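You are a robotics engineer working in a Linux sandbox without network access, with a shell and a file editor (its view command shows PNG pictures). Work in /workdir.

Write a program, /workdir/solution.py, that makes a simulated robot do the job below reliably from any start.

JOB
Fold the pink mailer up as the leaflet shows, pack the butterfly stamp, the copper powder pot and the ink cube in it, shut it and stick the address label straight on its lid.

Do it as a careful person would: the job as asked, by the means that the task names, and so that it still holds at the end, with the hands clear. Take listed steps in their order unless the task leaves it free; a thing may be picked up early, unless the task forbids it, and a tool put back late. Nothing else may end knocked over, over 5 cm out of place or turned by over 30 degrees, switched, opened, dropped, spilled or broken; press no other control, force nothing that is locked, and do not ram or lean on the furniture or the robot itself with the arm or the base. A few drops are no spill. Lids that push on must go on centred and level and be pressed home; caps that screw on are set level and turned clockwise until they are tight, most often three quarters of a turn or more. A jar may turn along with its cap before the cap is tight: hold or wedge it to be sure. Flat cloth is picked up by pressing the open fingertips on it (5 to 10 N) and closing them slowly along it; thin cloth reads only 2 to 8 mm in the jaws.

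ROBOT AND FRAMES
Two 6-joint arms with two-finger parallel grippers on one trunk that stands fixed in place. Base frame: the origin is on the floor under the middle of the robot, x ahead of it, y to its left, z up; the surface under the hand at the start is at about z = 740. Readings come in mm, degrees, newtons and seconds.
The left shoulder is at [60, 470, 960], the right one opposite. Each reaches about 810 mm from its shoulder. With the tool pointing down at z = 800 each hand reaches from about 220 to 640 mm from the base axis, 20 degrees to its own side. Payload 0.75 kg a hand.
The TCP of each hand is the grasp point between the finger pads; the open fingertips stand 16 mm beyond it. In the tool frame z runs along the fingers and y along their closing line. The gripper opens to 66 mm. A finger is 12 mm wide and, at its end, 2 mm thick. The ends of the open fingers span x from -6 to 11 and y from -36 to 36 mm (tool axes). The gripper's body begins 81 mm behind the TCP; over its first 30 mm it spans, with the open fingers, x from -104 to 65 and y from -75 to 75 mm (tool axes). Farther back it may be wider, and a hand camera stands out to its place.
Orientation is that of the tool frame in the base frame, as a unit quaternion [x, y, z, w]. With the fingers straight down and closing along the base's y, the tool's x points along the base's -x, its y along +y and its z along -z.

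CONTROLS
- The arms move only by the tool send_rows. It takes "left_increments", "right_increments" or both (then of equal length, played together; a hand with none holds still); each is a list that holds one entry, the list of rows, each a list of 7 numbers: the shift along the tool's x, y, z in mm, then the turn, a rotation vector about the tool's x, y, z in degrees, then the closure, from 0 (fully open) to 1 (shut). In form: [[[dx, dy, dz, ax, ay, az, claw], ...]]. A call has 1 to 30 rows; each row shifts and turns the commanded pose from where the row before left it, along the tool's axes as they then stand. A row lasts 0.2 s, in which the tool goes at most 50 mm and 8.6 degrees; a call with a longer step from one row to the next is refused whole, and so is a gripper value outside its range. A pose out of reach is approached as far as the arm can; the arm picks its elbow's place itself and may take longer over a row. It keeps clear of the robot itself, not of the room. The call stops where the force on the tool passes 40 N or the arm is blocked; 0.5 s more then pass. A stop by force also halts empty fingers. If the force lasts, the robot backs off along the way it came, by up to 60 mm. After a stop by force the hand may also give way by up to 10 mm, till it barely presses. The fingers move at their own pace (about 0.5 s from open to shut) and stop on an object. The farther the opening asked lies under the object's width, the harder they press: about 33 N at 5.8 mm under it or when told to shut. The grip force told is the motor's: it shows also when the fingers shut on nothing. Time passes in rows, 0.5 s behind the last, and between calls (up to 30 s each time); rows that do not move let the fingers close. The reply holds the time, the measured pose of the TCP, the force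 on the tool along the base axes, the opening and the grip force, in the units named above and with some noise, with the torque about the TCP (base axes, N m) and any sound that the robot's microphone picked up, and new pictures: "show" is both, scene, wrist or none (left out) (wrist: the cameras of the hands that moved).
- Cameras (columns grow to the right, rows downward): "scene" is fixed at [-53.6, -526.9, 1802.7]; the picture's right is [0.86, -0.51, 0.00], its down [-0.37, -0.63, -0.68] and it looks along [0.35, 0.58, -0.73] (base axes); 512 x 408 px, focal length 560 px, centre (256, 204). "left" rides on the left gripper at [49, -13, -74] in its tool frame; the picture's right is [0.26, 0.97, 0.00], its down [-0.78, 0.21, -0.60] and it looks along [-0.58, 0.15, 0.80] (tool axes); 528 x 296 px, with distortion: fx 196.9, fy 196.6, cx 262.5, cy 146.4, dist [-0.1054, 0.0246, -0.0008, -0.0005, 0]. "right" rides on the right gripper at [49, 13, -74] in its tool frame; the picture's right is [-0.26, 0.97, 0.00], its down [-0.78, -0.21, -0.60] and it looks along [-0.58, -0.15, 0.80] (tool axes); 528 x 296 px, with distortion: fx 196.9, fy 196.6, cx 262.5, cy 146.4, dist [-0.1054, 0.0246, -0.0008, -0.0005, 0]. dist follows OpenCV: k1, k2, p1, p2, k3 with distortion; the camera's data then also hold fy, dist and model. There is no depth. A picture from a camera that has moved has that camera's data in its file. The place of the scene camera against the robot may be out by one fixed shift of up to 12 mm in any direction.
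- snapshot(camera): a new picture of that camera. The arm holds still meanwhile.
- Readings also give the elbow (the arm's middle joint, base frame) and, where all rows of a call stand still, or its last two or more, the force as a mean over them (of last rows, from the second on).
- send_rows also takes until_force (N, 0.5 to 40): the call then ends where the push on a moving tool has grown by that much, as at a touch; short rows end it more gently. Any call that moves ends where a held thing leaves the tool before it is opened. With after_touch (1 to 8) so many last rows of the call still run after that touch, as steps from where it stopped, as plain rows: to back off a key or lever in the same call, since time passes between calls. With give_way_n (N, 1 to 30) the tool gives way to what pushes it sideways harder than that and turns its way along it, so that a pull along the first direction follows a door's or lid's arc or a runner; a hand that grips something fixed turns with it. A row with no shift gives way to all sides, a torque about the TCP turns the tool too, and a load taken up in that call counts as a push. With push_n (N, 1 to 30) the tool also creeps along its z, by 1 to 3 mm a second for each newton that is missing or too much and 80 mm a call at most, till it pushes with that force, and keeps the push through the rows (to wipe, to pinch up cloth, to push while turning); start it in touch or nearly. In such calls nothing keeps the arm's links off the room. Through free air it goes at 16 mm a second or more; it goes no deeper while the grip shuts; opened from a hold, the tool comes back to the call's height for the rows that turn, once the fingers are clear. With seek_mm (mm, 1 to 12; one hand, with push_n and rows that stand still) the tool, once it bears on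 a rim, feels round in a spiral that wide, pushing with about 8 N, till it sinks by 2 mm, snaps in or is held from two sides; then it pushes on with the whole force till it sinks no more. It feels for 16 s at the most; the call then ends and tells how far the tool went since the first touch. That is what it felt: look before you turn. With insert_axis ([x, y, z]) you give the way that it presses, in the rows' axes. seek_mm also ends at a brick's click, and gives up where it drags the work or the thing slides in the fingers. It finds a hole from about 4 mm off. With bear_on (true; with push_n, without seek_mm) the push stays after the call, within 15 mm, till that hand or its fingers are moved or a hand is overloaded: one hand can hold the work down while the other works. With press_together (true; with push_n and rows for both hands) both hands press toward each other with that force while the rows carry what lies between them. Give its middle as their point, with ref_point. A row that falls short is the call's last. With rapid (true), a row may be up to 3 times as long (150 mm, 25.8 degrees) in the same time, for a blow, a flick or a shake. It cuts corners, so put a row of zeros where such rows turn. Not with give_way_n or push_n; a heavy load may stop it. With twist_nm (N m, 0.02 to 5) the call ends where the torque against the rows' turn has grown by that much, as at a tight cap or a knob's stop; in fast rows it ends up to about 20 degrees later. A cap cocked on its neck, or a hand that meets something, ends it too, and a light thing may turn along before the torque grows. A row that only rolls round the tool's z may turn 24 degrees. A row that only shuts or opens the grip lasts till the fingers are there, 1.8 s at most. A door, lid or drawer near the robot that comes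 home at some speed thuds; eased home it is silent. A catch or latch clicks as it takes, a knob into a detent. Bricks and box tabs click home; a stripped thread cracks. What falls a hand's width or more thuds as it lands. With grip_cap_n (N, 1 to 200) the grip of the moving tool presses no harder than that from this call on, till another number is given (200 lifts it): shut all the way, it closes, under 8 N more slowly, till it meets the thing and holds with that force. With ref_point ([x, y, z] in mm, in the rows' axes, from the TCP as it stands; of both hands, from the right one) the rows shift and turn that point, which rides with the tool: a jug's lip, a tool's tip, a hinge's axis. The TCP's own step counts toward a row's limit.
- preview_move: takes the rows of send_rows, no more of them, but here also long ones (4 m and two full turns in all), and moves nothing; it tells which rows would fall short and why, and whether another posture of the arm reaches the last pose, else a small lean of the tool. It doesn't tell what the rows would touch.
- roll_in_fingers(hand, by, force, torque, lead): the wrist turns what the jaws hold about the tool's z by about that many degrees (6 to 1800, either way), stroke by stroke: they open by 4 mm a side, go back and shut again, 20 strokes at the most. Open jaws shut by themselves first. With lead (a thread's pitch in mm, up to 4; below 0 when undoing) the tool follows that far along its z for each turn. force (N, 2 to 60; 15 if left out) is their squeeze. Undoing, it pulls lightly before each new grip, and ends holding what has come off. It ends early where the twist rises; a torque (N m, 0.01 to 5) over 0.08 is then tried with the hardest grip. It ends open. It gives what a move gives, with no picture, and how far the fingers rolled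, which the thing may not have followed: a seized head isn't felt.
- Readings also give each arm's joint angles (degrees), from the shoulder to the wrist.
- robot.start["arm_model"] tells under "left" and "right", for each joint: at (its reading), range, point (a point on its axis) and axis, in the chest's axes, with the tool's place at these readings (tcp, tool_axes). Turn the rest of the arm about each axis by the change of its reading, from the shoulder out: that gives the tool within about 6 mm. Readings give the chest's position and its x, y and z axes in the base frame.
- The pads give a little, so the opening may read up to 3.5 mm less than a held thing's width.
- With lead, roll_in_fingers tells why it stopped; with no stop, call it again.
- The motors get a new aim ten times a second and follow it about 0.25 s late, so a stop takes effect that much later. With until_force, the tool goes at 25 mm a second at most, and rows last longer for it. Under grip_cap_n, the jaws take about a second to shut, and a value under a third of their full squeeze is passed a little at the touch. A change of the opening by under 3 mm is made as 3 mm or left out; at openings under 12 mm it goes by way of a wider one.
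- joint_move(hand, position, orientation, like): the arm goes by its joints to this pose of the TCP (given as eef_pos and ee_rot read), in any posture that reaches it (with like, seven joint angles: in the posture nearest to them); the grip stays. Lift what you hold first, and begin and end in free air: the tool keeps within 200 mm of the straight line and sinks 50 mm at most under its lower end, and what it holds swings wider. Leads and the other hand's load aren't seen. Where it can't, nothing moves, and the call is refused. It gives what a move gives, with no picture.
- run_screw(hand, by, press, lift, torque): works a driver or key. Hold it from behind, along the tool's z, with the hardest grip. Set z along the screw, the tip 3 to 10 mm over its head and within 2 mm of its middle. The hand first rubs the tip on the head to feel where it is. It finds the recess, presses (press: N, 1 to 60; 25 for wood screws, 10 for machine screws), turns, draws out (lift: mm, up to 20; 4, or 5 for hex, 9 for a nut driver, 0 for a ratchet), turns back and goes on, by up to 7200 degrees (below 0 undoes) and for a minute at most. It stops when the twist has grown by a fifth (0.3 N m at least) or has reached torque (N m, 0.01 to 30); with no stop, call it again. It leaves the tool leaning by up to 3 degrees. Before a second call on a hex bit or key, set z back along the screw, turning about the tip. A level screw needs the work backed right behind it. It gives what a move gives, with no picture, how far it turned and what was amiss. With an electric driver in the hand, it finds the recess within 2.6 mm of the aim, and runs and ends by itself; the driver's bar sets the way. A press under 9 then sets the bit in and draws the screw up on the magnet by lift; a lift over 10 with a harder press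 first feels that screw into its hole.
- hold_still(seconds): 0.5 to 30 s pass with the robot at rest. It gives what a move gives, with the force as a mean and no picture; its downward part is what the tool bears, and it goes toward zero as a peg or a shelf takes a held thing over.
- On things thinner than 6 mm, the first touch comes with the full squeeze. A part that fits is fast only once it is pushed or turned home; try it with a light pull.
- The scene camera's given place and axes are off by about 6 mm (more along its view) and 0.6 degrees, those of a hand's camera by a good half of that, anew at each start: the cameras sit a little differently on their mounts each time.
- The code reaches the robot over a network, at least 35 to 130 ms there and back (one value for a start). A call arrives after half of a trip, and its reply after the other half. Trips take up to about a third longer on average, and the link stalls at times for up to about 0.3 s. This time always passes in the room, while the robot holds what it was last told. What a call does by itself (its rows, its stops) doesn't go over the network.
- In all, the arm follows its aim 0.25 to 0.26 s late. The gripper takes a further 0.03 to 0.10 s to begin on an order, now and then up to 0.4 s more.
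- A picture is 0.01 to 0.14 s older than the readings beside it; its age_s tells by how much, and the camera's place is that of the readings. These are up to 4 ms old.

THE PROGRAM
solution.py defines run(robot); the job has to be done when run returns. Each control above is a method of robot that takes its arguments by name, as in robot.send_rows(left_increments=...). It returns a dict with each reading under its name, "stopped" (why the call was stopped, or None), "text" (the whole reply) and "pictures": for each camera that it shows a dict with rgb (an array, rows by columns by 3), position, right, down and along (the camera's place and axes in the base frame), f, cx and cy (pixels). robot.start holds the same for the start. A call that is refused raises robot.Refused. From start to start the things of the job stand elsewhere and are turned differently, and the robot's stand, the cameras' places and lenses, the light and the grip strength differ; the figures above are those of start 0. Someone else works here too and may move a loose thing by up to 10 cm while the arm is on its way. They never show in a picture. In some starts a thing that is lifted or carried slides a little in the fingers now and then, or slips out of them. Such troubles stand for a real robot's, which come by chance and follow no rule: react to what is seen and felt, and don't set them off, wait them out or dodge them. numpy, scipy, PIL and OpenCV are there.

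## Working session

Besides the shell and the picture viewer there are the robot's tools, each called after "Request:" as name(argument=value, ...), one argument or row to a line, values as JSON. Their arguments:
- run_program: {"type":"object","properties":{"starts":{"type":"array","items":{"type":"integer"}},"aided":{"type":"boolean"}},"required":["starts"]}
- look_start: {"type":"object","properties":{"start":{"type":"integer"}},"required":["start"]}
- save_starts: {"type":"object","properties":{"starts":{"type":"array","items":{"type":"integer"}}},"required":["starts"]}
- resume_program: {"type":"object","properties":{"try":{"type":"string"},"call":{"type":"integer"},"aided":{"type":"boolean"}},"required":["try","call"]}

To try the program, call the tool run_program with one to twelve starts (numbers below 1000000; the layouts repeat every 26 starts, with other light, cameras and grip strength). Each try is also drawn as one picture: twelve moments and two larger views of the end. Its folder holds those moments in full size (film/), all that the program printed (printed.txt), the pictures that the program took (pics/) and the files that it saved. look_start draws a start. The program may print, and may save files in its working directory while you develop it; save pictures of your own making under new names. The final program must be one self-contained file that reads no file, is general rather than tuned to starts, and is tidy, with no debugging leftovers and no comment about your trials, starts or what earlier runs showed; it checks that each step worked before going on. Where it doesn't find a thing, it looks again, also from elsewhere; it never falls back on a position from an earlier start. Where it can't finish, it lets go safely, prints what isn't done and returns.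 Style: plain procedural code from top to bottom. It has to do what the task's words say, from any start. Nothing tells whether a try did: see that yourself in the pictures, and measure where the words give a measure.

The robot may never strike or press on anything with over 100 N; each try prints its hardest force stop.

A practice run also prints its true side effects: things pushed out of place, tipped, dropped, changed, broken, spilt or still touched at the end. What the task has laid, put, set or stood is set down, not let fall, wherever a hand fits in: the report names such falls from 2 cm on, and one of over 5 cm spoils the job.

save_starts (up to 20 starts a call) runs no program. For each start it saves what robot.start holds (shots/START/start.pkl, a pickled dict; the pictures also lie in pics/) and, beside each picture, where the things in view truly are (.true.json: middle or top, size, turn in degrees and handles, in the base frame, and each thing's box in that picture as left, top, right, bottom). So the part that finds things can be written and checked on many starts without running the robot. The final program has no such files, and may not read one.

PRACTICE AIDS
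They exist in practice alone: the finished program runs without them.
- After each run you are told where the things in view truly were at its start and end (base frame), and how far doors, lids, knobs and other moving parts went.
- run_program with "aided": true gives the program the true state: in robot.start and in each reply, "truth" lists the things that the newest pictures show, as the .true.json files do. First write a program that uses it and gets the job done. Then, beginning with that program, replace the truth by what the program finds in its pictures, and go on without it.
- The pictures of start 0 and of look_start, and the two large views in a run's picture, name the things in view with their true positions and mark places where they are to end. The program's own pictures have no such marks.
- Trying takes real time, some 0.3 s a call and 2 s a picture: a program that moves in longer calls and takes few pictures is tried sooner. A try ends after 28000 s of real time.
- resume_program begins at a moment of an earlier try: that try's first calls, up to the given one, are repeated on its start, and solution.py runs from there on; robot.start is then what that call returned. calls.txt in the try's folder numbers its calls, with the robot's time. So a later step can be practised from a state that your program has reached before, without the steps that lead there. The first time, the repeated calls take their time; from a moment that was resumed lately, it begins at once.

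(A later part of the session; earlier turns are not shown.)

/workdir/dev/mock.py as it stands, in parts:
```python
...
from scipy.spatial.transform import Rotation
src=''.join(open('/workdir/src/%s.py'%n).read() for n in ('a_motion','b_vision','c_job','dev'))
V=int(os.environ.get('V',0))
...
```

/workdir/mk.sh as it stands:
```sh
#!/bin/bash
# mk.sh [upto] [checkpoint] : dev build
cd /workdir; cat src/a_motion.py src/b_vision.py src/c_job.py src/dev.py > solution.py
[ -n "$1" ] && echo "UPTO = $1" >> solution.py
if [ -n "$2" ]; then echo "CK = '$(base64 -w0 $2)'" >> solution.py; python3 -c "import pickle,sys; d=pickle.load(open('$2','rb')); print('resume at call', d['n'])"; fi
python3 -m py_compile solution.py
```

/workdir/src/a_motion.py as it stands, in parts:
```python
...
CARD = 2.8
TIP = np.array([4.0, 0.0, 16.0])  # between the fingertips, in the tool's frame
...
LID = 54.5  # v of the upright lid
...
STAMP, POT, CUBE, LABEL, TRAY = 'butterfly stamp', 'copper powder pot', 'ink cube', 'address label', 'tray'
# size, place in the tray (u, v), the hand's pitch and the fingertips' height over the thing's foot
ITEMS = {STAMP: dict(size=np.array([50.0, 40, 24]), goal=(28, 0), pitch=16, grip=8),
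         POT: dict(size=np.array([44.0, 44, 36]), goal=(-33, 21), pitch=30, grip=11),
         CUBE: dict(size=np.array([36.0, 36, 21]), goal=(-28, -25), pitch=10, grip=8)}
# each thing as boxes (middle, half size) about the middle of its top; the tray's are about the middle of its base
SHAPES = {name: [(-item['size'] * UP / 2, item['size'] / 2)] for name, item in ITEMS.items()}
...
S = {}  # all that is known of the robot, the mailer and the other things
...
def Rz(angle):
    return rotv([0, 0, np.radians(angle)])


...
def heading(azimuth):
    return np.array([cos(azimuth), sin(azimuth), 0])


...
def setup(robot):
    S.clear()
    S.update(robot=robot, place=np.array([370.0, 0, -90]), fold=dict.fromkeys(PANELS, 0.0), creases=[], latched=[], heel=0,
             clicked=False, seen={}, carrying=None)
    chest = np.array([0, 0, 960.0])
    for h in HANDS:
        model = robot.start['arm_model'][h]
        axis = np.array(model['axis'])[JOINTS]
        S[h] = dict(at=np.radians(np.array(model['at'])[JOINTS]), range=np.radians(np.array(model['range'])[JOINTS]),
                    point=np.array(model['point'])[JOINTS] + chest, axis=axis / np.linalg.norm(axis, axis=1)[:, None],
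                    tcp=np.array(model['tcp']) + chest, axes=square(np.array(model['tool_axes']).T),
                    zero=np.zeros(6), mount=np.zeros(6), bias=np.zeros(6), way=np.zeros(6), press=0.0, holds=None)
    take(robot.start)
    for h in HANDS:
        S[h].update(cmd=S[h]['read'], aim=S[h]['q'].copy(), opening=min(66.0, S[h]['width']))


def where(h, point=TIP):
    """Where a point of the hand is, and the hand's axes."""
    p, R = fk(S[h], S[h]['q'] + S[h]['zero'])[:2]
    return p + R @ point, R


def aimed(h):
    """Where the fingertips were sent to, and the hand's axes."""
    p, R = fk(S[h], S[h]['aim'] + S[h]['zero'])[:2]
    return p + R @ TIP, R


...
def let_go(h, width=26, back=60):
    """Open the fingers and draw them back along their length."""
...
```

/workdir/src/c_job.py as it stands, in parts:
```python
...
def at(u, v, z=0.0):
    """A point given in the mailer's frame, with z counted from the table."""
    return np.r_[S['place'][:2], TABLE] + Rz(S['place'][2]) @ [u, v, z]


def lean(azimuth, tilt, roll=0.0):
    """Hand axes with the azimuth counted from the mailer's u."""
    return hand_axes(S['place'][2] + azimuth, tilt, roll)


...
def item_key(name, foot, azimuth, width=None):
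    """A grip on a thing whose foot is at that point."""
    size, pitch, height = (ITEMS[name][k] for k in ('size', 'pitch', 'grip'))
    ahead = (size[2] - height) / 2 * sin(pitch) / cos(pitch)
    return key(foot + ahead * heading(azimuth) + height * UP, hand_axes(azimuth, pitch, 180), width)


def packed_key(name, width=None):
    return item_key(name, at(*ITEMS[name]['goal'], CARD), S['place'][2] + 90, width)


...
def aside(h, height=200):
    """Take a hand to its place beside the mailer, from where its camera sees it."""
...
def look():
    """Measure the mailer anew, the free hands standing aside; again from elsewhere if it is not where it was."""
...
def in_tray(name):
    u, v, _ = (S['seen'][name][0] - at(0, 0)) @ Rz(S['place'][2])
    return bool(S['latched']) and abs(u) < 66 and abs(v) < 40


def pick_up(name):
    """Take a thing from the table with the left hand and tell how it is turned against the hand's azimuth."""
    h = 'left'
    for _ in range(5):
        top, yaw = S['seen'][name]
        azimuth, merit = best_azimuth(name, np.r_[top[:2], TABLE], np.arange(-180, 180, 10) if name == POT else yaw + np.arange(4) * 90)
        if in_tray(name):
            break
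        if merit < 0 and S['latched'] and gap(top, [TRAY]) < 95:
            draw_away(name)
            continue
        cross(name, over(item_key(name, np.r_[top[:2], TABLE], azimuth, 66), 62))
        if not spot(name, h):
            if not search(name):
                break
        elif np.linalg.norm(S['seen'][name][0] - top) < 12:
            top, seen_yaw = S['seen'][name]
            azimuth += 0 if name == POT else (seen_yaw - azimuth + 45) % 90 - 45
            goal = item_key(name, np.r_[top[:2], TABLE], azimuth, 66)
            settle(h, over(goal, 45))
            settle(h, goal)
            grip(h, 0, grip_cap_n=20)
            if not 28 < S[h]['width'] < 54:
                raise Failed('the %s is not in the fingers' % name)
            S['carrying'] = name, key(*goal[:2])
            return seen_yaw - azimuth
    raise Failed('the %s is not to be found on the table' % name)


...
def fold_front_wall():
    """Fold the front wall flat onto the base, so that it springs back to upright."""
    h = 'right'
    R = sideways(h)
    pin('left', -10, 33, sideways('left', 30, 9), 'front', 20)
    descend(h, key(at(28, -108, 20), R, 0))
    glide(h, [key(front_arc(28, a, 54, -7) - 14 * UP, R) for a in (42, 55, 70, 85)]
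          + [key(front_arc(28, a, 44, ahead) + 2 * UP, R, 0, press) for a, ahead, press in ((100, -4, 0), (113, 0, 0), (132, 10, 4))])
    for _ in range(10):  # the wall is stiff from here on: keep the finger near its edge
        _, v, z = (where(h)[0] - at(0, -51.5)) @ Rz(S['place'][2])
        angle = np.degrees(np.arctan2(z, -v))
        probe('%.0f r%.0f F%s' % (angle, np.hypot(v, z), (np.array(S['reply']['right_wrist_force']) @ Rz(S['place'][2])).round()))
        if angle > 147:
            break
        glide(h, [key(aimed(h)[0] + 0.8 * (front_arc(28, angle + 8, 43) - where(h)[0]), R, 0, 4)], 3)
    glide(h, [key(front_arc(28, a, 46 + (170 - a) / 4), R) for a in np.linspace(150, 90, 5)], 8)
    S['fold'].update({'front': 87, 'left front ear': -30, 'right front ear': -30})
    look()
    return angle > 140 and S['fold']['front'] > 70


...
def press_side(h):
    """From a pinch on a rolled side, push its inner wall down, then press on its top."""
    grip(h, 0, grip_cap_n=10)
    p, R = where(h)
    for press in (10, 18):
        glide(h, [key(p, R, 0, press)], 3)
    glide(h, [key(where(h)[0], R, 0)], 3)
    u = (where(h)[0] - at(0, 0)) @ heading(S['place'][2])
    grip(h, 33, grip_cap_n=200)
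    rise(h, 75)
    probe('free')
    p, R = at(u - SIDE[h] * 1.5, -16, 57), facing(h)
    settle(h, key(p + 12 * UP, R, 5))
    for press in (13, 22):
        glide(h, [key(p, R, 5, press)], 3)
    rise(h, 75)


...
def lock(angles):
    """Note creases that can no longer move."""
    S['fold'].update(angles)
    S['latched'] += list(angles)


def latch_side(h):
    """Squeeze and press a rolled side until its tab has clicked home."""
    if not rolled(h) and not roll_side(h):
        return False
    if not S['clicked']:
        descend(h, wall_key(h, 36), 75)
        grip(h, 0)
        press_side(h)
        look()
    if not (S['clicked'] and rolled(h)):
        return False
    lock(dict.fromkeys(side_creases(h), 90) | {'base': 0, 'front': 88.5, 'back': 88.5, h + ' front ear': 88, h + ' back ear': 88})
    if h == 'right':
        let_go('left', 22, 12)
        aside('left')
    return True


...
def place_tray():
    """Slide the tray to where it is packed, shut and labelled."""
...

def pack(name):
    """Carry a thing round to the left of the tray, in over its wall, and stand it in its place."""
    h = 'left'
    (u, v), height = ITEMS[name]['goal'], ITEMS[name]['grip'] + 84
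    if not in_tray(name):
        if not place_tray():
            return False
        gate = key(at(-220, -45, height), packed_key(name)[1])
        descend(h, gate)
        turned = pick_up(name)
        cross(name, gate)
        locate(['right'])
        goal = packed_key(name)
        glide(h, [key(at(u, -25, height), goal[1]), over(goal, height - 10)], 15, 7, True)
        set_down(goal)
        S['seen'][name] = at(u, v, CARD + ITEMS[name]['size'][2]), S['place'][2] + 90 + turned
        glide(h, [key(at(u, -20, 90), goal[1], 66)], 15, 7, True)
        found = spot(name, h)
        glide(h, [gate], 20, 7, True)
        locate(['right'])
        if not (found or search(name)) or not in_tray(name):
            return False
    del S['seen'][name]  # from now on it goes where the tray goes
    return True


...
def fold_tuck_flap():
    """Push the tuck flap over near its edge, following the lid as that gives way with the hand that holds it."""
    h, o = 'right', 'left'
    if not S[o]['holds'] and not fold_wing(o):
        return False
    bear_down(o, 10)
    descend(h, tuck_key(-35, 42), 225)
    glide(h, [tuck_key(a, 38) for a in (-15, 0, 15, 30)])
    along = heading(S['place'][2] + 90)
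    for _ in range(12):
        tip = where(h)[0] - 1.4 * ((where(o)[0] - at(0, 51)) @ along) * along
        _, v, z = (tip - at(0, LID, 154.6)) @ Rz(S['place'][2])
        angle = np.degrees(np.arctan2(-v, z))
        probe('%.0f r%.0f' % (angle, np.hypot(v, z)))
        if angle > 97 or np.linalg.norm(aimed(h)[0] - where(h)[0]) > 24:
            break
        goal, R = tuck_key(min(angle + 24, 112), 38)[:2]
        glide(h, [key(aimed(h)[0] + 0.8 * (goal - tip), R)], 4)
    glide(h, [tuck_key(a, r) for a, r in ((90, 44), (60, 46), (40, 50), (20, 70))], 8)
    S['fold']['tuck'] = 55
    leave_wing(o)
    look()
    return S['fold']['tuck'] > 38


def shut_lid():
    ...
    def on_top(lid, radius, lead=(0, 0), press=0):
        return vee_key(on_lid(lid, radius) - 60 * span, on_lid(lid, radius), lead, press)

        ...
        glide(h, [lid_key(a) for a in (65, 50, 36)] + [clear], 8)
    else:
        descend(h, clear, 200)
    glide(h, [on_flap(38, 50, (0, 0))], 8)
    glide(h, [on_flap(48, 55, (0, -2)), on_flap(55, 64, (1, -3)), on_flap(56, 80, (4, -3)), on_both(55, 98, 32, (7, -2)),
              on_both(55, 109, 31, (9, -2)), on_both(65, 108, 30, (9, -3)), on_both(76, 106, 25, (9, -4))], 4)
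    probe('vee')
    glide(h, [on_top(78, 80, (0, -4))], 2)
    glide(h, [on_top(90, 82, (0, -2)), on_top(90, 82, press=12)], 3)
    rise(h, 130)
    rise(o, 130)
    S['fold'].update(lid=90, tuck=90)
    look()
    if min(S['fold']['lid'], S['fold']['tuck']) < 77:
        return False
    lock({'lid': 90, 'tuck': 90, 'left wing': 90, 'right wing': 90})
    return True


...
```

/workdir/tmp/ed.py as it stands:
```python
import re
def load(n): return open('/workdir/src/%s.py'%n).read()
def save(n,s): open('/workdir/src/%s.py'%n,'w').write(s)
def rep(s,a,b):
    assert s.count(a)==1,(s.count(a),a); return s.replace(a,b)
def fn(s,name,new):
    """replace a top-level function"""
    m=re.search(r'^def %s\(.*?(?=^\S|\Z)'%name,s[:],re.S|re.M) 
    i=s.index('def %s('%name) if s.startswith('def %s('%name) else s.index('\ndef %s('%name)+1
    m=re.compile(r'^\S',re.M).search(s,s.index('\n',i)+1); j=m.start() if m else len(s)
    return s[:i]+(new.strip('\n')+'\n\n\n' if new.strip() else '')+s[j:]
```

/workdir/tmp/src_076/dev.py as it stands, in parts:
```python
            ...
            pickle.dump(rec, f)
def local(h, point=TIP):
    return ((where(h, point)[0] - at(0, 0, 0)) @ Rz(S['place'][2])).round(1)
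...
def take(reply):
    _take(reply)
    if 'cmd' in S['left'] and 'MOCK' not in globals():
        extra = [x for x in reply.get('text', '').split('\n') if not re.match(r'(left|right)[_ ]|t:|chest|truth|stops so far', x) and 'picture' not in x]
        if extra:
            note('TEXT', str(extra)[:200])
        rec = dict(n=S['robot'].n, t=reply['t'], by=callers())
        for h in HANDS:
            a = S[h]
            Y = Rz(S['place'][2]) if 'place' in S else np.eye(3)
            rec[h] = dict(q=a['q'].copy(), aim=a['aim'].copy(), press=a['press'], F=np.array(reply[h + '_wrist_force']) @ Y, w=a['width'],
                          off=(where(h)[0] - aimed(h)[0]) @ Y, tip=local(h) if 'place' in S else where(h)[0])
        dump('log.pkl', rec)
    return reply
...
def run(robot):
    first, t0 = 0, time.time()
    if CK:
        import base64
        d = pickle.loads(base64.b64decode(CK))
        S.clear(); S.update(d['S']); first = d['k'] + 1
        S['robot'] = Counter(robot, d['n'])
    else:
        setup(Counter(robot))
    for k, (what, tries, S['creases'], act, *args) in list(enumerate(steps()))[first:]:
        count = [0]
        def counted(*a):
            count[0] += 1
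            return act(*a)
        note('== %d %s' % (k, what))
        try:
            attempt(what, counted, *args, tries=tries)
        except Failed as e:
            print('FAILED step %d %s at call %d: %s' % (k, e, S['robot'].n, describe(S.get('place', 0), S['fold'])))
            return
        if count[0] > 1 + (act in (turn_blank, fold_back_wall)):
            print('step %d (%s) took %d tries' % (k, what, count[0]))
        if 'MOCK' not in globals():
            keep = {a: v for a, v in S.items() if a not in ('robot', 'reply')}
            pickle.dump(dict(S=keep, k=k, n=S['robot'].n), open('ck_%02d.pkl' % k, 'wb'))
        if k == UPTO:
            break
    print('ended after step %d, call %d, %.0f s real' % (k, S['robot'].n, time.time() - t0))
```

```bash
cd /workdir/tmp && cat > e79.py <<'E'
from ed import *
s=load('a_motion')
s=rep(s,'''# size, place in the tray (u, v), the hand's pitch and the fingertips' height over the thing's foot
ITEMS = {STAMP: dict(size=np.array([50.0, 40, 24]), goal=(28, 0), pitch=16, grip=8),
         POT: dict(size=np.array([44.0, 44, 36]), goal=(-33, 21), pitch=30, grip=11),
         CUBE: dict(size=np.array([36.0, 36, 21]), goal=(-28, -25), pitch=10, grip=8)}
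''','''# size, usual place in the tray (u, v) and the fingertips' height over the thing's foot
ITEMS = {STAMP: dict(size=np.array([50.0, 40, 24]), goal=(28, 2), grip=8),
         POT: dict(size=np.array([44.0, 44, 36]), goal=(-34, 26), grip=11),
         CUBE: dict(size=np.array([36.0, 36, 21]), goal=(-30, -20), grip=8)}
''')
s=rep(s,"clicked=False, seen={}, carrying=None)","clicked=False, seen={}, carrying=None, packed=[], goals={name: item['goal'] for name, item in ITEMS.items()})")
save('a_motion',s)
s=load('c_job')
s=rep(s,'''    """A grip on a thing whose foot is at that point."""
    size, pitch, height = (ITEMS[name][k] for k in ('size', 'pitch', 'grip'))
''','''    """A grip on a thing whose foot is at that point, pitched so that the hand will fit between front wall and lid."""
    size, height, pitch = ITEMS[name]['size'], ITEMS[name]['grip'], np.interp(S['goals'][name][1], (-22, 2, 22), (10, 16, 30))
''')
s=rep(s,"at(*ITEMS[name]['goal'], CARD)","at(*S['goals'][name], CARD)")
s=rep(s,'''def pack(name):''','''def free_place(name):
    """Where a thing stands best in the tray: clear of the wings, the tuck flap, the back wall and what is packed."""
    u, v = np.mgrid[-48:49:2, -26:31:2].reshape(2, -1)
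    (u0, v0), half = ITEMS[name]['goal'], ITEMS[name]['size'][0] / 2
    room = np.min([68 - half - abs(u), 54 - half - v, 44 - half + v], axis=0)
    for packed in S['packed']:
        du, dv = np.abs([u, v] - np.reshape(S['goals'][packed], (2, 1))) - ITEMS[packed]['size'][0] / 2
        room = np.minimum(room, np.maximum(du - half - 8 * (dv < 14), dv - half))  # the fingers stand on either side in u
    i = np.argmax(np.minimum(room, 6) - 0.05 * np.hypot(u - u0, v - v0))
    return u[i], v[i]


def pack(name):''')
s=rep(s,'''    h = 'left'
    (u, v), height = ITEMS[name]['goal'], ITEMS[name]['grip'] + 84
    if not in_tray(name):
        if not place_tray():
            return False
''','''    h, height = 'left', ITEMS[name]['grip'] + 84
    if not in_tray(name):
        if not place_tray():
            return False
        u, v = S['goals'][name] = free_place(name)
''')
s=rep(s,'''    del S['seen'][name]  # from now on it goes where the tray goes
''','''    S['goals'][name] = local(S['seen'].pop(name)[0])[:2]  # from now on it goes where the tray goes
    S['packed'].append(name)
''')
s=rep(s,'''def lean(azimuth''','''def local(p):
    """A point's (u, v, z) in the mailer's frame."""
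    return (p - at(0, 0)) @ Rz(S['place'][2])


def lean(azimuth''')
s=rep(s,"u, v, _ = (S['seen'][name][0] - at(0, 0)) @ Rz(S['place'][2])","u, v, _ = local(S['seen'][name][0])")
s=rep(s,"_, v, z = (where(h)[0] - at(0, -51.5)) @ Rz(S['place'][2])","_, v, z = local(where(h)[0]) - [0, -51.5, 0]")
s=rep(s,"u = (where(h)[0] - at(0, 0)) @ heading(S['place'][2])","u = local(where(h)[0])[0]")
s=rep(s,"_, v, z = (tip - at(0, LID, 154.6)) @ Rz(S['place'][2])","_, v, z = local(tip) - [0, LID, 154.6]")
s=rep(s,'''on_top(90, 82, press=12)], 3)
''','''on_top(90, 82, press=12)], 3)
    home = where(h)[0][2] < aimed(h)[0][2] + 3
''')
s=rep(s,"if min(S['fold']['lid'], S['fold']['tuck']) < 77:","if not home or min(S['fold']['lid'], S['fold']['tuck']) < 77:")
s=rep(s,'''        let_go('left', 22, 12)
        aside('left')
''','''        let_go('left', 22, 12)
        look()
''')
save('c_job',s)
s=load('dev')
s=rep(s,"def local(h, point=TIP):","def local_tip(h, point=TIP):")
s=rep(s,"tip=local(h) if","tip=local_tip(h) if")
s=rep(s,"        S.clear(); S.update(d['S']); first = d['k'] + 1\n","        S.clear(); S.update(packed=[], goals={n: i['goal'] for n, i in ITEMS.items()}); S.update(d['S']); first = d['k'] + 1\n")
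save('dev',s)
E
python3 e79.py && cd .. && grep -n "local(" dev/mock.py src/dev.py | head; ./mk.sh && python3 dev/mock.py 21 | tail -3; cd tmp && python3 - <<'E'
from vlib import *
S.update(packed=[], goals={n:i['goal'] for n,i in ITEMS.items()})
print(free_place(STAMP))
for st in ((28,2),(24,0),(33,-6),(-2,-15),(0,0),(-40,10)):
    S['packed']=[STAMP]; S['goals'][STAMP]=st
    p=free_place(POT); out=[]
    for dv in (0,-4,3):
        S['goals'][POT]=(p[0],p[1]+dv); S['packed']=[STAMP,POT]; out.append(tuple(map(int,free_place(CUBE))))
    print(st,tuple(map(int,p)),out)
E
```

```text
21 e90/0 c70/0 e90/0 c50/0 e90/0 c50/0 calls 461 t 1158
(np.int64(28), np.int64(2))
(28, 2) (-34, 26) [(-30, -20), (-30, -22), (-30, -20)]
(24, 0) (-38, 26) [(-34, -20), (-32, -22), (-34, -20)]
(33, -6) (-34, 26) [(-30, -20), (-30, -22), (-30, -20)]
(-2, -15) (-34, 30) [(46, 24), (46, 24), (46, 24)]
(0, 0) (-48, 26) [(-48, -20), (-48, -20), (-48, -20)]
(-40, 10) (22, 26) [(18, -20), (16, -22), (18, -20)]
```

```bash
cd /workdir/tmp && python3 - <<'E'
from ed import *
s=load('c_job')
s=rep(s,'''    S['latched'] += list(angles)
''','''    S.update(latched=S['latched'] + list(angles), creases=[])
''')
s=rep(s,"    return u[i], v[i]\n","    return float(u[i]), float(v[i])\n")
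save('c_job',s)
E
cd .. && ./mk.sh && cp -r src tmp/src_078
```

```text
(no output)
```

Request:
run_program(
  starts=[31,40,41,42,46,48,49],
  aided=true,
)

```text
start 31: the program ran to its end; ended at 1475 s after 740 calls; force stops 0; side effects: none; picture: runs/078_start31/film.png
truly, at the start (base frame, mm): pink mailer middle [389.0, 17.0, 741.0], turned -90.0 degrees; butterfly stamp middle [602.0, 315.0, 752.0], turned -46.0 degrees; pink mailer inside top [393.0, 17.0, 743.0], turned -90.0 degrees; copper powder pot middle [434.0, 269.0, 758.0], turned 44.0 degrees; ink cube middle [339.0, 267.0, 750.0], turned 86.0 degrees; address label middle [443.0, -284.0, 815.0], turned -119.0 degrees; pink mailer left inner wall middle [388.0, 190.0, 741.0], turned to 0.0 degrees (shut 90.0, open 0.0); pink mailer front wall middle [311.0, 16.0, 741.0], turned to 0.0 degrees (shut 90.0, open 0.0); pink mailer right front ear middle [313.0, -91.0, 741.0], turned to -0.0 degrees (shut 90.0, open 0.0); pink mailer left wall top middle [388.0, 161.0, 741.0], turned to -0.0 degrees (shut 90.0, open 0.0); pink mailer right outer wall middle [390.0, -98.0, 741.0], turned to -0.0 degrees (shut 90.0, open 0.0); pink mailer left outer wall middle [388.0, 132.0, 741.0], turned to -0.0 degrees (shut 90.0, open 0.0); pink mailer right wall top middle [390.0, -128.0, 741.0], turned to -0.0 degrees (shut 90.0, open 0.0); pink mailer left back ear middle [465.0, 124.0, 741.0], turned to 0.0 degrees (shut 90.0, open 0.0); pink mailer left front ear middle [312.0, 123.0, 741.0], turned to -0.0 degrees (shut 90.0, open 0.0); pink mailer right inner wall middle [390.0, -157.0, 741.0], turned to 0.0 degrees (shut 90.0, open 0.0)
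truly, at the end (base frame, mm): address label middle [409.0, -23.0, 794.0], turned -83.0 degrees; label feeder middle [477.0, -302.0, 777.0], turned -119.0 degrees; pink mailer right wall top middle [417.0, -87.0, 795.0], turned to 87.2 degrees (shut 90.0, open 0.0); pink mailer left wall top middle [395.0, 82.0, 794.0], turned to 94.8 degrees (shut 90.0, open 0.0); pink mailer left outer wall middle [395.0, 86.0, 768.0], turned to 89.5 degrees (shut 90.0, open 0.0); pink mailer right outer wall middle [417.0, -90.0, 768.0], turned to 89.5 degrees (shut 90.0, open 0.0); pink mailer right inner wall middle [416.0, -83.0, 769.0], turned to 92.0 degrees (shut 90.0, open 0.0); pink mailer left inner wall middle [396.0, 78.0, 768.0], turned to 84.4 degrees (shut 90.0, open 0.0); pink mailer right lid wing middle [416.0, -77.0, 773.0], turned to 94.0 degrees (shut 90.0, open 0.0); pink mailer left lid wing middle [397.0, 70.0, 774.0], turned to 103.3 degrees (shut 90.0, open 0.0); pink mailer front wall middle [354.0, -9.0, 768.0], turned to 89.3 degrees (shut 90.0, open 0.0); pink mailer tuck flap middle [357.0, -8.0, 767.0], turned to 88.0 degrees (shut 90.0, open 0.0); pink mailer lid middle [406.0, -2.0, 792.0], turned to 91.5 degrees (shut 90.0, open 0.0)
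truly, parts that move: pink mailer left inner wall turns from 90 (shut) to 0 (open) degrees: 0 at the start, -0.1 to 107 on the way, 84.4 at the end; pink mailer front wall turns from 90 (shut) to 0 (open) degrees: 0 at the start, 0 to 160.7 on the way, 89.3 at the end; pink mailer right front ear turns from 90 (shut) to 0 (open) degrees: -0 at the start, -76.7 to 172 on the way, 89.4 at the end; pink mailer left wall top turns from 90 (shut) to 0 (open) degrees: -0 at the start, -0.1 to 99.2 on the way, 94.8 at the end; pink mailer right outer wall turns from 90 (shut) to 0 (open) degrees: -0 at the start, -0 to 90.5 on the way, 89.5 at the end; pink mailer left outer wall turns from 90 (shut) to 0 (open) degrees: -0 at the start, -0 to 90.5 on the way, 89.5 at the end; pink mailer right wall top turns from 90 (shut) to 0 (open) degrees: -0 at the start, -0 to 99.2 on the way, 87.2 at the end; pink mailer left back ear turns from 90 (shut) to 0 (open) degrees: 0 at the start, 0 to 172 on the way, 89.4 at the end
ended after step 27, call 740, 1763 s real

start 40: the program ran to its end; ended at 1423 s after 705 calls; force stops 1, the hardest at 40 N; side effects: none; picture: runs/078_start40/film.png
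truly, at the start (base frame, mm): pink mailer middle [333.0, -14.0, 741.0], turned -76.0 degrees; butterfly stamp middle [352.0, 253.0, 752.0], turned 50.0 degrees; pink mailer inside top [337.0, -13.0, 743.0], turned -76.0 degrees; copper powder pot middle [431.0, 247.0, 758.0], turned -67.0 degrees; ink cube middle [522.0, 238.0, 750.0], turned -45.0 degrees; address label middle [514.0, -321.0, 815.0], turned -128.0 degrees; pink mailer right outer wall middle [360.0, -126.0, 741.0], turned to -0.0 degrees (shut 90.0, open 0.0); pink mailer right wall top middle [367.0, -155.0, 741.0], turned to -0.0 degrees (shut 90.0, open 0.0); pink mailer right front ear middle [284.0, -136.0, 741.0], turned to -0.0 degrees (shut 90.0, open 0.0); pink mailer right back ear middle [433.0, -100.0, 741.0], turned to 0.0 degrees (shut 90.0, open 0.0); pink mailer front wall middle [258.0, -32.0, 741.0], turned to 0.0 degrees (shut 90.0, open 0.0); pink mailer back wall middle [409.0, 4.0, 741.0], turned to -0.0 degrees (shut 90.0, open 0.0); pink mailer right inner wall middle [374.0, -183.0, 741.0], turned to -0.0 degrees (shut 90.0, open 0.0); pink mailer left inner wall middle [293.0, 155.0, 741.0], turned to -0.0 degrees (shut 90.0, open 0.0); pink mailer right lid wing middle [507.0, -71.0, 741.0], turned to 0.0 degrees (shut 90.0, open 0.0); pink mailer left back ear middle [383.0, 108.0, 741.0], turned to 0.0 degrees (shut 90.0, open 0.0)
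truly, at the end (base frame, mm): address label middle [409.0, -24.0, 794.0], turned -85.0 degrees; label feeder middle [544.0, -345.0, 777.0], turned -128.0 degrees; pink mailer left wall top middle [408.0, 85.0, 795.0], turned to 86.7 degrees (shut 90.0, open 0.0); pink mailer right wall top middle [417.0, -85.0, 794.0], turned to 92.1 degrees (shut 90.0, open 0.0); pink mailer left outer wall middle [408.0, 88.0, 768.0], turned to 89.5 degrees (shut 90.0, open 0.0); pink mailer right outer wall middle [417.0, -89.0, 768.0], turned to 89.5 degrees (shut 90.0, open 0.0); pink mailer left lid wing middle [409.0, 72.0, 774.0], turned to 103.3 degrees (shut 90.0, open 0.0); pink mailer right inner wall middle [417.0, -81.0, 769.0], turned to 87.1 degrees (shut 90.0, open 0.0); pink mailer lid middle [413.0, 0.0, 792.0], turned to 91.5 degrees (shut 90.0, open 0.0); pink mailer front wall middle [361.0, -3.0, 768.0], turned to 89.3 degrees (shut 90.0, open 0.0)
truly, parts that move: pink mailer right outer wall turns from 90 (shut) to 0 (open) degrees: -0 at the start, -0 to 90.5 on the way, 89.5 at the end; pink mailer right wall top turns from 90 (shut) to 0 (open) degrees: -0 at the start, -0 to 98.9 on the way, 92.1 at the end; pink mailer right front ear turns from 90 (shut) to 0 (open) degrees: -0 at the start, -74.5 to 172 on the way, 89.4 at the end; pink mailer right back ear turns from 90 (shut) to 0 (open) degrees: 0 at the start, 0 to 172 on the way, 89.4 at the end; pink mailer front wall turns from 90 (shut) to 0 (open) degrees: 0 at the start, 0 to 160.1 on the way, 89.3 at the end; pink mailer back wall turns from 90 (shut) to 0 (open) degrees: -0 at the start, -0 to 91.4 on the way, 91.2 at the end; pink mailer right inner wall turns from 90 (shut) to 0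 (open) degrees: -0 at the start, -0 to 106.2 on the way, 87.1 at the end; pink mailer left inner wall turns from 90 (shut) to 0 (open) degrees: -0 at the start, -0.1 to 106.8 on the way, 92.5 at the end
step 4 (turn the blank) took 3 tries
ended after step 27, call 705, 1759 s real

start 41: the program ran to its end; ended at 1660 s after 781 calls; force stops 0; side effects: none; picture: runs/078_start41/film.png
truly, at the start (base frame, mm): pink mailer middle [421.0, 45.0, 741.0], turned 79.0 degrees; butterfly stamp middle [502.0, 406.0, 752.0], turned -88.0 degrees; pink mailer inside top [417.0, 45.0, 743.0], turned 79.0 degrees; copper powder pot middle [574.0, 299.0, 758.0], turned -32.0 degrees; ink cube middle [477.0, 340.0, 750.0], turned 164.0 degrees; address label middle [346.0, -294.0, 815.0], turned -66.0 degrees; pink mailer left back ear middle [326.0, -46.0, 741.0], turned to 0.0 degrees (shut 90.0, open 0.0); pink mailer left outer wall middle [399.0, -68.0, 741.0], turned to -0.0 degrees (shut 90.0, open 0.0); pink mailer left wall top middle [394.0, -98.0, 741.0], turned to -0.0 degrees (shut 90.0, open 0.0); pink mailer left inner wall middle [388.0, -126.0, 741.0], turned to 0.0 degrees (shut 90.0, open 0.0); pink mailer left lid wing middle [251.0, -20.0, 741.0], turned to 0.0 degrees (shut 90.0, open 0.0); pink mailer back wall middle [344.0, 59.0, 741.0], turned to -0.0 degrees (shut 90.0, open 0.0); pink mailer left front ear middle [476.0, -75.0, 741.0], turned to -0.0 degrees (shut 90.0, open 0.0); pink mailer lid middle [270.0, 74.0, 741.0], turned to -0.0 degrees (shut 90.0, open 0.0); pink mailer front wall middle [497.0, 30.0, 741.0], turned to 0.0 degrees (shut 90.0, open 0.0); label feeder middle [380.0, -279.0, 777.0],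 turned -66.0 degrees
truly, at the end (base frame, mm): address label middle [403.0, -20.0, 794.0], turned -89.0 degrees; label feeder middle [380.0, -279.0, 777.0], turned -66.0 degrees; pink mailer right wall top middle [405.0, -84.0, 795.0], turned to 89.8 degrees (shut 90.0, open 0.0); pink mailer left wall top middle [400.0, 87.0, 794.0], turned to 93.9 degrees (shut 90.0, open 0.0); pink mailer left outer wall middle [400.0, 90.0, 768.0], turned to 89.5 degrees (shut 90.0, open 0.0); pink mailer right inner wall middle [405.0, -80.0, 769.0], turned to 89.4 degrees (shut 90.0, open 0.0); pink mailer left lid wing middle [402.0, 74.0, 774.0], turned to 103.3 degrees (shut 90.0, open 0.0); pink mailer lid middle [403.0, 2.0, 792.0], turned to 91.5 degrees (shut 90.0, open 0.0); pink mailer front wall middle [351.0, 0.0, 768.0], turned to 89.3 degrees (shut 90.0, open 0.0)
truly, parts that move: pink mailer left back ear turns from 90 (shut) to 0 (open) degrees: 0 at the start, 0 to 172 on the way, 89.4 at the end; pink mailer left outer wall turns from 90 (shut) to 0 (open) degrees: -0 at the start, -0 to 90.5 on the way, 89.5 at the end; pink mailer left wall top turns from 90 (shut) to 0 (open) degrees: -0 at the start, -0 to 99 on the way, 93.9 at the end; pink mailer left inner wall turns from 90 (shut) to 0 (open) degrees: 0 at the start, 0 to 106 on the way, 85.3 at the end; pink mailer left lid wing turns from 90 (shut) to 0 (open) degrees: 0 at the start, 0 to 172 on the way, 103.3 at the end; pink mailer back wall turns from 90 (shut) to 0 (open) degrees: -0 at the start, -0 to 91.4 on the way, 91.2 at the end; pink mailer left front ear turns from 90 (shut) to 0 (open) degrees: -0 at the start, -73.5 to 165.9 on the way, 89.4 at the end; pink mailer lid turns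 from 90 (shut) to 0 (open) degrees: -0 at the start, -0.6 to 91.5 on the way, 91.5 at the end
step 4 (turn the blank) took 8 tries
ended after step 27, call 781, 1924 s real

start 42: the program ran to its end; ended at 1447 s after 686 calls; force stops 0; side effects: none; picture: runs/078_start42/film.png
truly, at the start (base frame, mm): pink mailer middle [285.0, -89.0, 741.0], turned -92.0 degrees; butterfly stamp middle [455.0, 141.0, 752.0], turned -155.0 degrees; pink mailer inside top [289.0, -89.0, 743.0], turned -92.0 degrees; copper powder pot middle [325.0, 283.0, 758.0], turned 96.0 degrees; ink cube middle [526.0, 238.0, 750.0], turned 178.0 degrees; address label middle [413.0, -360.0, 815.0], turned -123.0 degrees; pink mailer right back ear middle [359.0, -199.0, 741.0], turned to 0.0 degrees (shut 90.0, open 0.0); pink mailer right outer wall middle [282.0, -204.0, 741.0], turned to -0.0 degrees (shut 90.0, open 0.0); pink mailer back wall middle [363.0, -92.0, 741.0], turned to -0.0 degrees (shut 90.0, open 0.0); pink mailer right wall top middle [281.0, -234.0, 741.0], turned to -0.0 degrees (shut 90.0, open 0.0); pink mailer right inner wall middle [280.0, -263.0, 741.0], turned to 0.0 degrees (shut 90.0, open 0.0); pink mailer right front ear middle [205.0, -194.0, 741.0], turned to -0.0 degrees (shut 90.0, open 0.0); pink mailer right lid wing middle [437.0, -190.0, 741.0], turned to 0.0 degrees (shut 90.0, open 0.0); pink mailer front wall middle [208.0, -87.0, 741.0], turned to 0.0 degrees (shut 90.0, open 0.0); pink mailer lid middle [440.0, -94.0, 741.0], turned to -0.0 degrees (shut 90.0, open 0.0); pink mailer left back ear middle [365.0, 16.0, 741.0], turned to 0.0 degrees (shut 90.0, open 0.0)
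truly, at the end (base frame, mm): address label middle [414.0, -16.0, 794.0], turned -90.0 degrees; label feeder middle [446.0, -381.0, 777.0], turned -123.0 degrees; pink mailer left wall top middle [414.0, 91.0, 795.0], turned to 88.3 degrees (shut 90.0, open 0.0); pink mailer left outer wall middle [414.0, 94.0, 768.0], turned to 89.5 degrees (shut 90.0, open 0.0); pink mailer right wall top middle [414.0, -80.0, 795.0], turned to 82.3 degrees (shut 90.0, open 0.0); pink mailer left inner wall middle [414.0, 87.0, 769.0], turned to 90.9 degrees (shut 90.0, open 0.0); pink mailer right outer wall middle [414.0, -83.0, 768.0], turned to 89.5 degrees (shut 90.0, open 0.0); pink mailer left lid wing middle [415.0, 78.0, 774.0], turned to 103.3 degrees (shut 90.0, open 0.0); pink mailer right inner wall middle [414.0, -76.0, 770.0], turned to 96.8 degrees (shut 90.0, open 0.0); pink mailer lid middle [415.0, 6.0, 792.0], turned to 91.5 degrees (shut 90.0, open 0.0); pink mailer front wall middle [362.0, 5.0, 768.0], turned to 89.3 degrees (shut 90.0, open 0.0)
truly, parts that move: pink mailer right back ear turns from 90 (shut) to 0 (open) degrees: 0 at the start, 0 to 172 on the way, 89.4 at the end; pink mailer right outer wall turns from 90 (shut) to 0 (open) degrees: -0 at the start, -0.1 to 90.5 on the way, 89.5 at the end; pink mailer back wall turns from 90 (shut) to 0 (open) degrees: -0 at the start, -0 to 91.4 on the way, 91.2 at the end; pink mailer right wall top turns from 90 (shut) to 0 (open) degrees: -0 at the start, -0 to 99.4 on the way, 82.3 at the end; pink mailer right inner wall turns from 90 (shut) to 0 (open) degrees: 0 at the start, 0 to 107.4 on the way, 96.8 at the end; pink mailer right front ear turns from 90 (shut) to 0 (open) degrees: -0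 at the start, -72 to 171.6 on the way, 89.4 at the end; pink mailer right lid wing turns from 90 (shut) to 0 (open) degrees: 0 at the start, -3.3 to 172 on the way, 94 at the end; pink mailer front wall turns from 90 (shut) to 0 (open) degrees: 0 at the start, 0 to 159.5 on the way, 89.3 at the end
ended after step 27, call 686, 1770 s real

start 46: the program ran to its end; ended at 1506 s after 716 calls; force stops 0; side effects: none; picture: runs/078_start46/film.png
truly, at the start (base frame, mm): pink mailer middle [323.0, 1.0, 741.0], turned -108.0 degrees; butterfly stamp middle [508.0, 224.0, 752.0], turned 14.0 degrees; pink mailer inside top [327.0, -1.0, 743.0], turned -108.0 degrees; copper powder pot middle [314.0, 324.0, 758.0], turned -38.0 degrees; ink cube middle [510.0, 157.0, 750.0], turned -155.0 degrees; address label middle [414.0, -374.0, 815.0], turned -90.0 degrees; pink mailer right back ear middle [363.0, -125.0, 741.0], turned to 0.0 degrees (shut 90.0, open 0.0); pink mailer left inner wall middle [377.0, 166.0, 741.0], turned to -0.0 degrees (shut 90.0, open 0.0); pink mailer right outer wall middle [288.0, -109.0, 741.0], turned to -0.0 degrees (shut 90.0, open 0.0); pink mailer back wall middle [397.0, -23.0, 741.0], turned to -0.0 degrees (shut 90.0, open 0.0); pink mailer left wall top middle [368.0, 138.0, 741.0], turned to -0.0 degrees (shut 90.0, open 0.0); pink mailer right wall top middle [278.0, -137.0, 741.0], turned to -0.0 degrees (shut 90.0, open 0.0); pink mailer left outer wall middle [358.0, 110.0, 741.0], turned to -0.0 degrees (shut 90.0, open 0.0); pink mailer right inner wall middle [269.0, -165.0, 741.0], turned to -0.0 degrees (shut 90.0, open 0.0); pink mailer right lid wing middle [441.0, -139.0, 741.0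], turned to 0.0 degrees (shut 90.0, open 0.0); pink mailer left front ear middle [283.0, 126.0, 741.0], turned to -0.0 degrees (shut 90.0, open 0.0)
truly, at the end (base frame, mm): address label middle [422.0, -21.0, 794.0], turned -83.0 degrees; label feeder middle [452.0, -374.0, 777.0], turned -90.0 degrees; pink mailer left wall top middle [406.0, 89.0, 794.0], turned to 92.8 degrees (shut 90.0, open 0.0); pink mailer left outer wall middle [406.0, 92.0, 768.0], turned to 89.5 degrees (shut 90.0, open 0.0); pink mailer right wall top middle [427.0, -81.0, 795.0], turned to 87.6 degrees (shut 90.0, open 0.0); pink mailer left lid wing middle [409.0, 76.0, 774.0], turned to 103.3 degrees (shut 90.0, open 0.0); pink mailer right inner wall middle [426.0, -77.0, 769.0], turned to 91.6 degrees (shut 90.0, open 0.0); pink mailer lid middle [417.0, 4.0, 792.0], turned to 91.5 degrees (shut 90.0, open 0.0); pink mailer front wall middle [365.0, -2.0, 768.0], turned to 89.3 degrees (shut 90.0, open 0.0)
truly, parts that move: pink mailer right back ear turns from 90 (shut) to 0 (open) degrees: 0 at the start, 0 to 172 on the way, 89.4 at the end; pink mailer left inner wall turns from 90 (shut) to 0 (open) degrees: -0 at the start, -0.1 to 106.2 on the way, 86.4 at the end; pink mailer right outer wall turns from 90 (shut) to 0 (open) degrees: -0 at the start, -0 to 90.5 on the way, 89.5 at the end; pink mailer back wall turns from 90 (shut) to 0 (open) degrees: -0 at the start, -0 to 91.4 on the way, 91.2 at the end; pink mailer left wall top turns from 90 (shut) to 0 (open) degrees: -0 at the start, -0 to 99.6 on the way, 92.8 at the end; pink mailer right wall top turns from 90 (shut) to 0 (open) degrees: -0 at the start, -0 to 99.2 on the way, 87.6 at the end; pink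 mailer left outer wall turns from 90 (shut) to 0 (open) degrees: -0 at the start, -0 to 90.5 on the way, 89.5 at the end; pink mailer right inner wall turns from 90 (shut) to 0 (open) degrees: -0 at the start, -0 to 106.3 on the way, 91.6 at the end
step 12 (set the mailer square) took 2 tries
ended after step 27, call 716, 1804 s real

start 48: the program ran to its end; ended at 1464 s after 717 calls; force stops 1, the hardest at 49 N; side effects: none; picture: runs/078_start48/film.png
truly, at the start (base frame, mm): pink mailer middle [332.0, 89.0, 741.0], turned -122.0 degrees; butterfly stamp middle [531.0, 355.0, 752.0], turned 36.0 degrees; pink mailer inside top [336.0, 87.0, 743.0], turned -122.0 degrees; copper powder pot middle [339.0, 298.0, 758.0], turned -120.0 degrees; ink cube middle [413.0, 411.0, 750.0], turned 118.0 degrees; address label middle [361.0, -252.0, 815.0], turned -82.0 degrees; pink mailer right back ear middle [341.0, -43.0, 741.0], turned to 0.0 degrees (shut 90.0, open 0.0); pink mailer back wall middle [399.0, 48.0, 741.0], turned to -0.0 degrees (shut 90.0, open 0.0); pink mailer right outer wall middle [272.0, -9.0, 741.0], turned to -0.0 degrees (shut 90.0, open 0.0); pink mailer right lid wing middle [413.0, -75.0, 741.0], turned to 0.0 degrees (shut 90.0, open 0.0); pink mailer right wall top middle [256.0, -34.0, 741.0], turned to -0.0 degrees (shut 90.0, open 0.0); pink mailer lid middle [464.0, 7.0, 741.0], turned to -0.0 degrees (shut 90.0, open 0.0); pink mailer right inner wall middle [241.0, -59.0, 741.0], turned to 0.0 degrees (shut 90.0, open 0.0); pink mailer right front ear middle [211.0, 39.0, 741.0], turned to -0.0 degrees (shut 90.0, open 0.0); pink mailer left inner wall middle [424.0, 237.0, 741.0],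 turned to -0.0 degrees (shut 90.0, open 0.0); pink mailer front wall middle [267.0, 130.0, 741.0], turned to 0.0 degrees (shut 90.0, open 0.0)
truly, at the end (base frame, mm): address label middle [416.0, -20.0, 794.0], turned -87.0 degrees; label feeder middle [400.0, -246.0, 777.0], turned -83.0 degrees; pink mailer left wall top middle [405.0, 91.0, 794.0], turned to 93.6 degrees (shut 90.0, open 0.0); pink mailer right wall top middle [417.0, -79.0, 795.0], turned to 79.5 degrees (shut 90.0, open 0.0); pink mailer left outer wall middle [405.0, 95.0, 768.0], turned to 89.5 degrees (shut 90.0, open 0.0); pink mailer right outer wall middle [417.0, -82.0, 768.0], turned to 89.6 degrees (shut 90.0, open 0.0); pink mailer left lid wing middle [407.0, 79.0, 774.0], turned to 103.3 degrees (shut 90.0, open 0.0); pink mailer right inner wall middle [417.0, -75.0, 770.0], turned to 99.6 degrees (shut 90.0, open 0.0); pink mailer lid middle [412.0, 6.0, 792.0], turned to 91.5 degrees (shut 90.0, open 0.0)
truly, parts that move: pink mailer right back ear turns from 90 (shut) to 0 (open) degrees: 0 at the start, 0 to 172 on the way, 89.5 at the end; pink mailer back wall turns from 90 (shut) to 0 (open) degrees: -0 at the start, -0 to 91.2 on the way, 91.2 at the end; pink mailer right outer wall turns from 90 (shut) to 0 (open) degrees: -0 at the start, -0 to 90.5 on the way, 89.6 at the end; pink mailer right lid wing turns from 90 (shut) to 0 (open) degrees: 0 at the start, 0 to 172 on the way, 92.6 at the end; pink mailer right wall top turns from 90 (shut) to 0 (open) degrees: -0 at the start, -0 to 86.7 on the way, 79.5 at the end; pink mailer lid turns from 90 (shut) to 0 (open) degrees: -0 at the start, -0.9 to 91.5 on the way, 91.5 at the end; pink mailer right inner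 wall turns from 90 (shut) to 0 (open) degrees: 0 at the start, 0 to 107.1 on the way, 99.6 at the end; pink mailer right front ear turns from 90 (shut) to 0 (open) degrees: -0 at the start, -66.5 to 166.4 on the way, 89.4 at the end
step 4 (turn the blank) took 3 tries
Trouble while trying to roll the right side over: stopped in row 5 (left hand): the force on the tool passed its limit at 49 N (the readings are from after the stop); the commanded pose is now the measured one
step 14 (roll the right side over) took 2 tries
ended after step 27, call 717, 1790 s real

start 49: the program ran to its end; ended at 1492 s after 735 calls; force stops 0; side effects: none; picture: runs/078_start49/film.png
truly, at the start (base frame, mm): pink mailer middle [332.0, -34.0, 741.0], turned -119.0 degrees; butterfly stamp middle [455.0, 206.0, 752.0], turned 76.0 degrees; pink mailer inside top [335.0, -35.0, 743.0], turned -119.0 degrees; copper powder pot middle [381.0, 243.0, 758.0], turned -6.0 degrees; ink cube middle [293.0, 287.0, 750.0], turned -74.0 degrees; address label middle [508.0, -316.0, 815.0], turned -87.0 degrees; pink mailer front wall middle [264.0, 4.0, 741.0], turned to 0.0 degrees (shut 90.0, open 0.0); pink mailer right front ear middle [213.0, -91.0, 741.0], turned to -0.0 degrees (shut 90.0, open 0.0); pink mailer right outer wall middle [277.0, -135.0, 741.0], turned to -0.0 degrees (shut 90.0, open 0.0); pink mailer right wall top middle [263.0, -161.0, 741.0], turned to -0.0 degrees (shut 90.0, open 0.0); pink mailer back wall middle [401.0, -71.0, 741.0], turned to -0.0 degrees (shut 90.0, open 0.0); pink mailer right back ear middle [348.0, -164.0, 741.0], turned to 0.0 degrees (shut 90.0, open 0.0); pink mailer right inner wall middle [249.0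, -186.0, 741.0], turned to 0.0 degrees (shut 90.0, open 0.0); pink mailer left front ear middle [316.0, 97.0, 741.0], turned to -0.0 degrees (shut 90.0, open 0.0); pink mailer left outer wall middle [387.0, 68.0, 741.0], turned to -0.0 degrees (shut 90.0, open 0.0); pink mailer left back ear middle [450.0, 24.0, 741.0], turned to 0.0 degrees (shut 90.0, open 0.0)
truly, at the end (base frame, mm): address label middle [424.0, -23.0, 794.0], turned -87.0 degrees; label feeder middle [546.0, -313.0, 777.0], turned -87.0 degrees; pink mailer left wall top middle [422.0, 83.0, 795.0], turned to 81.5 degrees (shut 90.0, open 0.0); pink mailer right wall top middle [430.0, -87.0, 795.0], turned to 82.9 degrees (shut 90.0, open 0.0); pink mailer left outer wall middle [422.0, 87.0, 768.0], turned to 89.5 degrees (shut 90.0, open 0.0); pink mailer right outer wall middle [430.0, -90.0, 768.0], turned to 89.5 degrees (shut 90.0, open 0.0); pink mailer right inner wall middle [429.0, -83.0, 770.0], turned to 96.3 degrees (shut 90.0, open 0.0); pink mailer left lid wing middle [423.0, 71.0, 774.0], turned to 103.3 degrees (shut 90.0, open 0.0)
truly, parts that move: pink mailer front wall turns from 90 (shut) to 0 (open) degrees: 0 at the start, 0 to 160.5 on the way, 89.3 at the end; pink mailer right front ear turns from 90 (shut) to 0 (open) degrees: -0 at the start, -76.1 to 172 on the way, 89.4 at the end; pink mailer right outer wall turns from 90 (shut) to 0 (open) degrees: -0 at the start, -0.1 to 90.5 on the way, 89.5 at the end; pink mailer right wall top turns from 90 (shut) to 0 (open) degrees: -0 at the start, -0 to 98.9 on the way, 82.9 at the end; pink mailer back wall turns from 90 (shut) to 0 (open) degrees: -0 at the start, -0 to 91.4 on the way, 91.2 at the end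; pink mailer right back ear turns from 90 (shut) to 0 (open) degrees: 0 at the start, 0 to 172 on the way, 89.4 at the end; pink mailer right inner wall turns from 90 (shut) to 0 (open) degrees: 0 at the start, 0 to 106.3 on the way, 96.3 at the end; pink mailer left front ear turns from 90 (shut) to 0 (open) degrees: -0 at the start, -76.1 to 172 on the way, 89.4 at the end
Trouble while trying to fold the left wing: the left wing has not come round
step 23 (fold the left wing) took 2 tries
ended after step 27, call 735, 1799 s real
```

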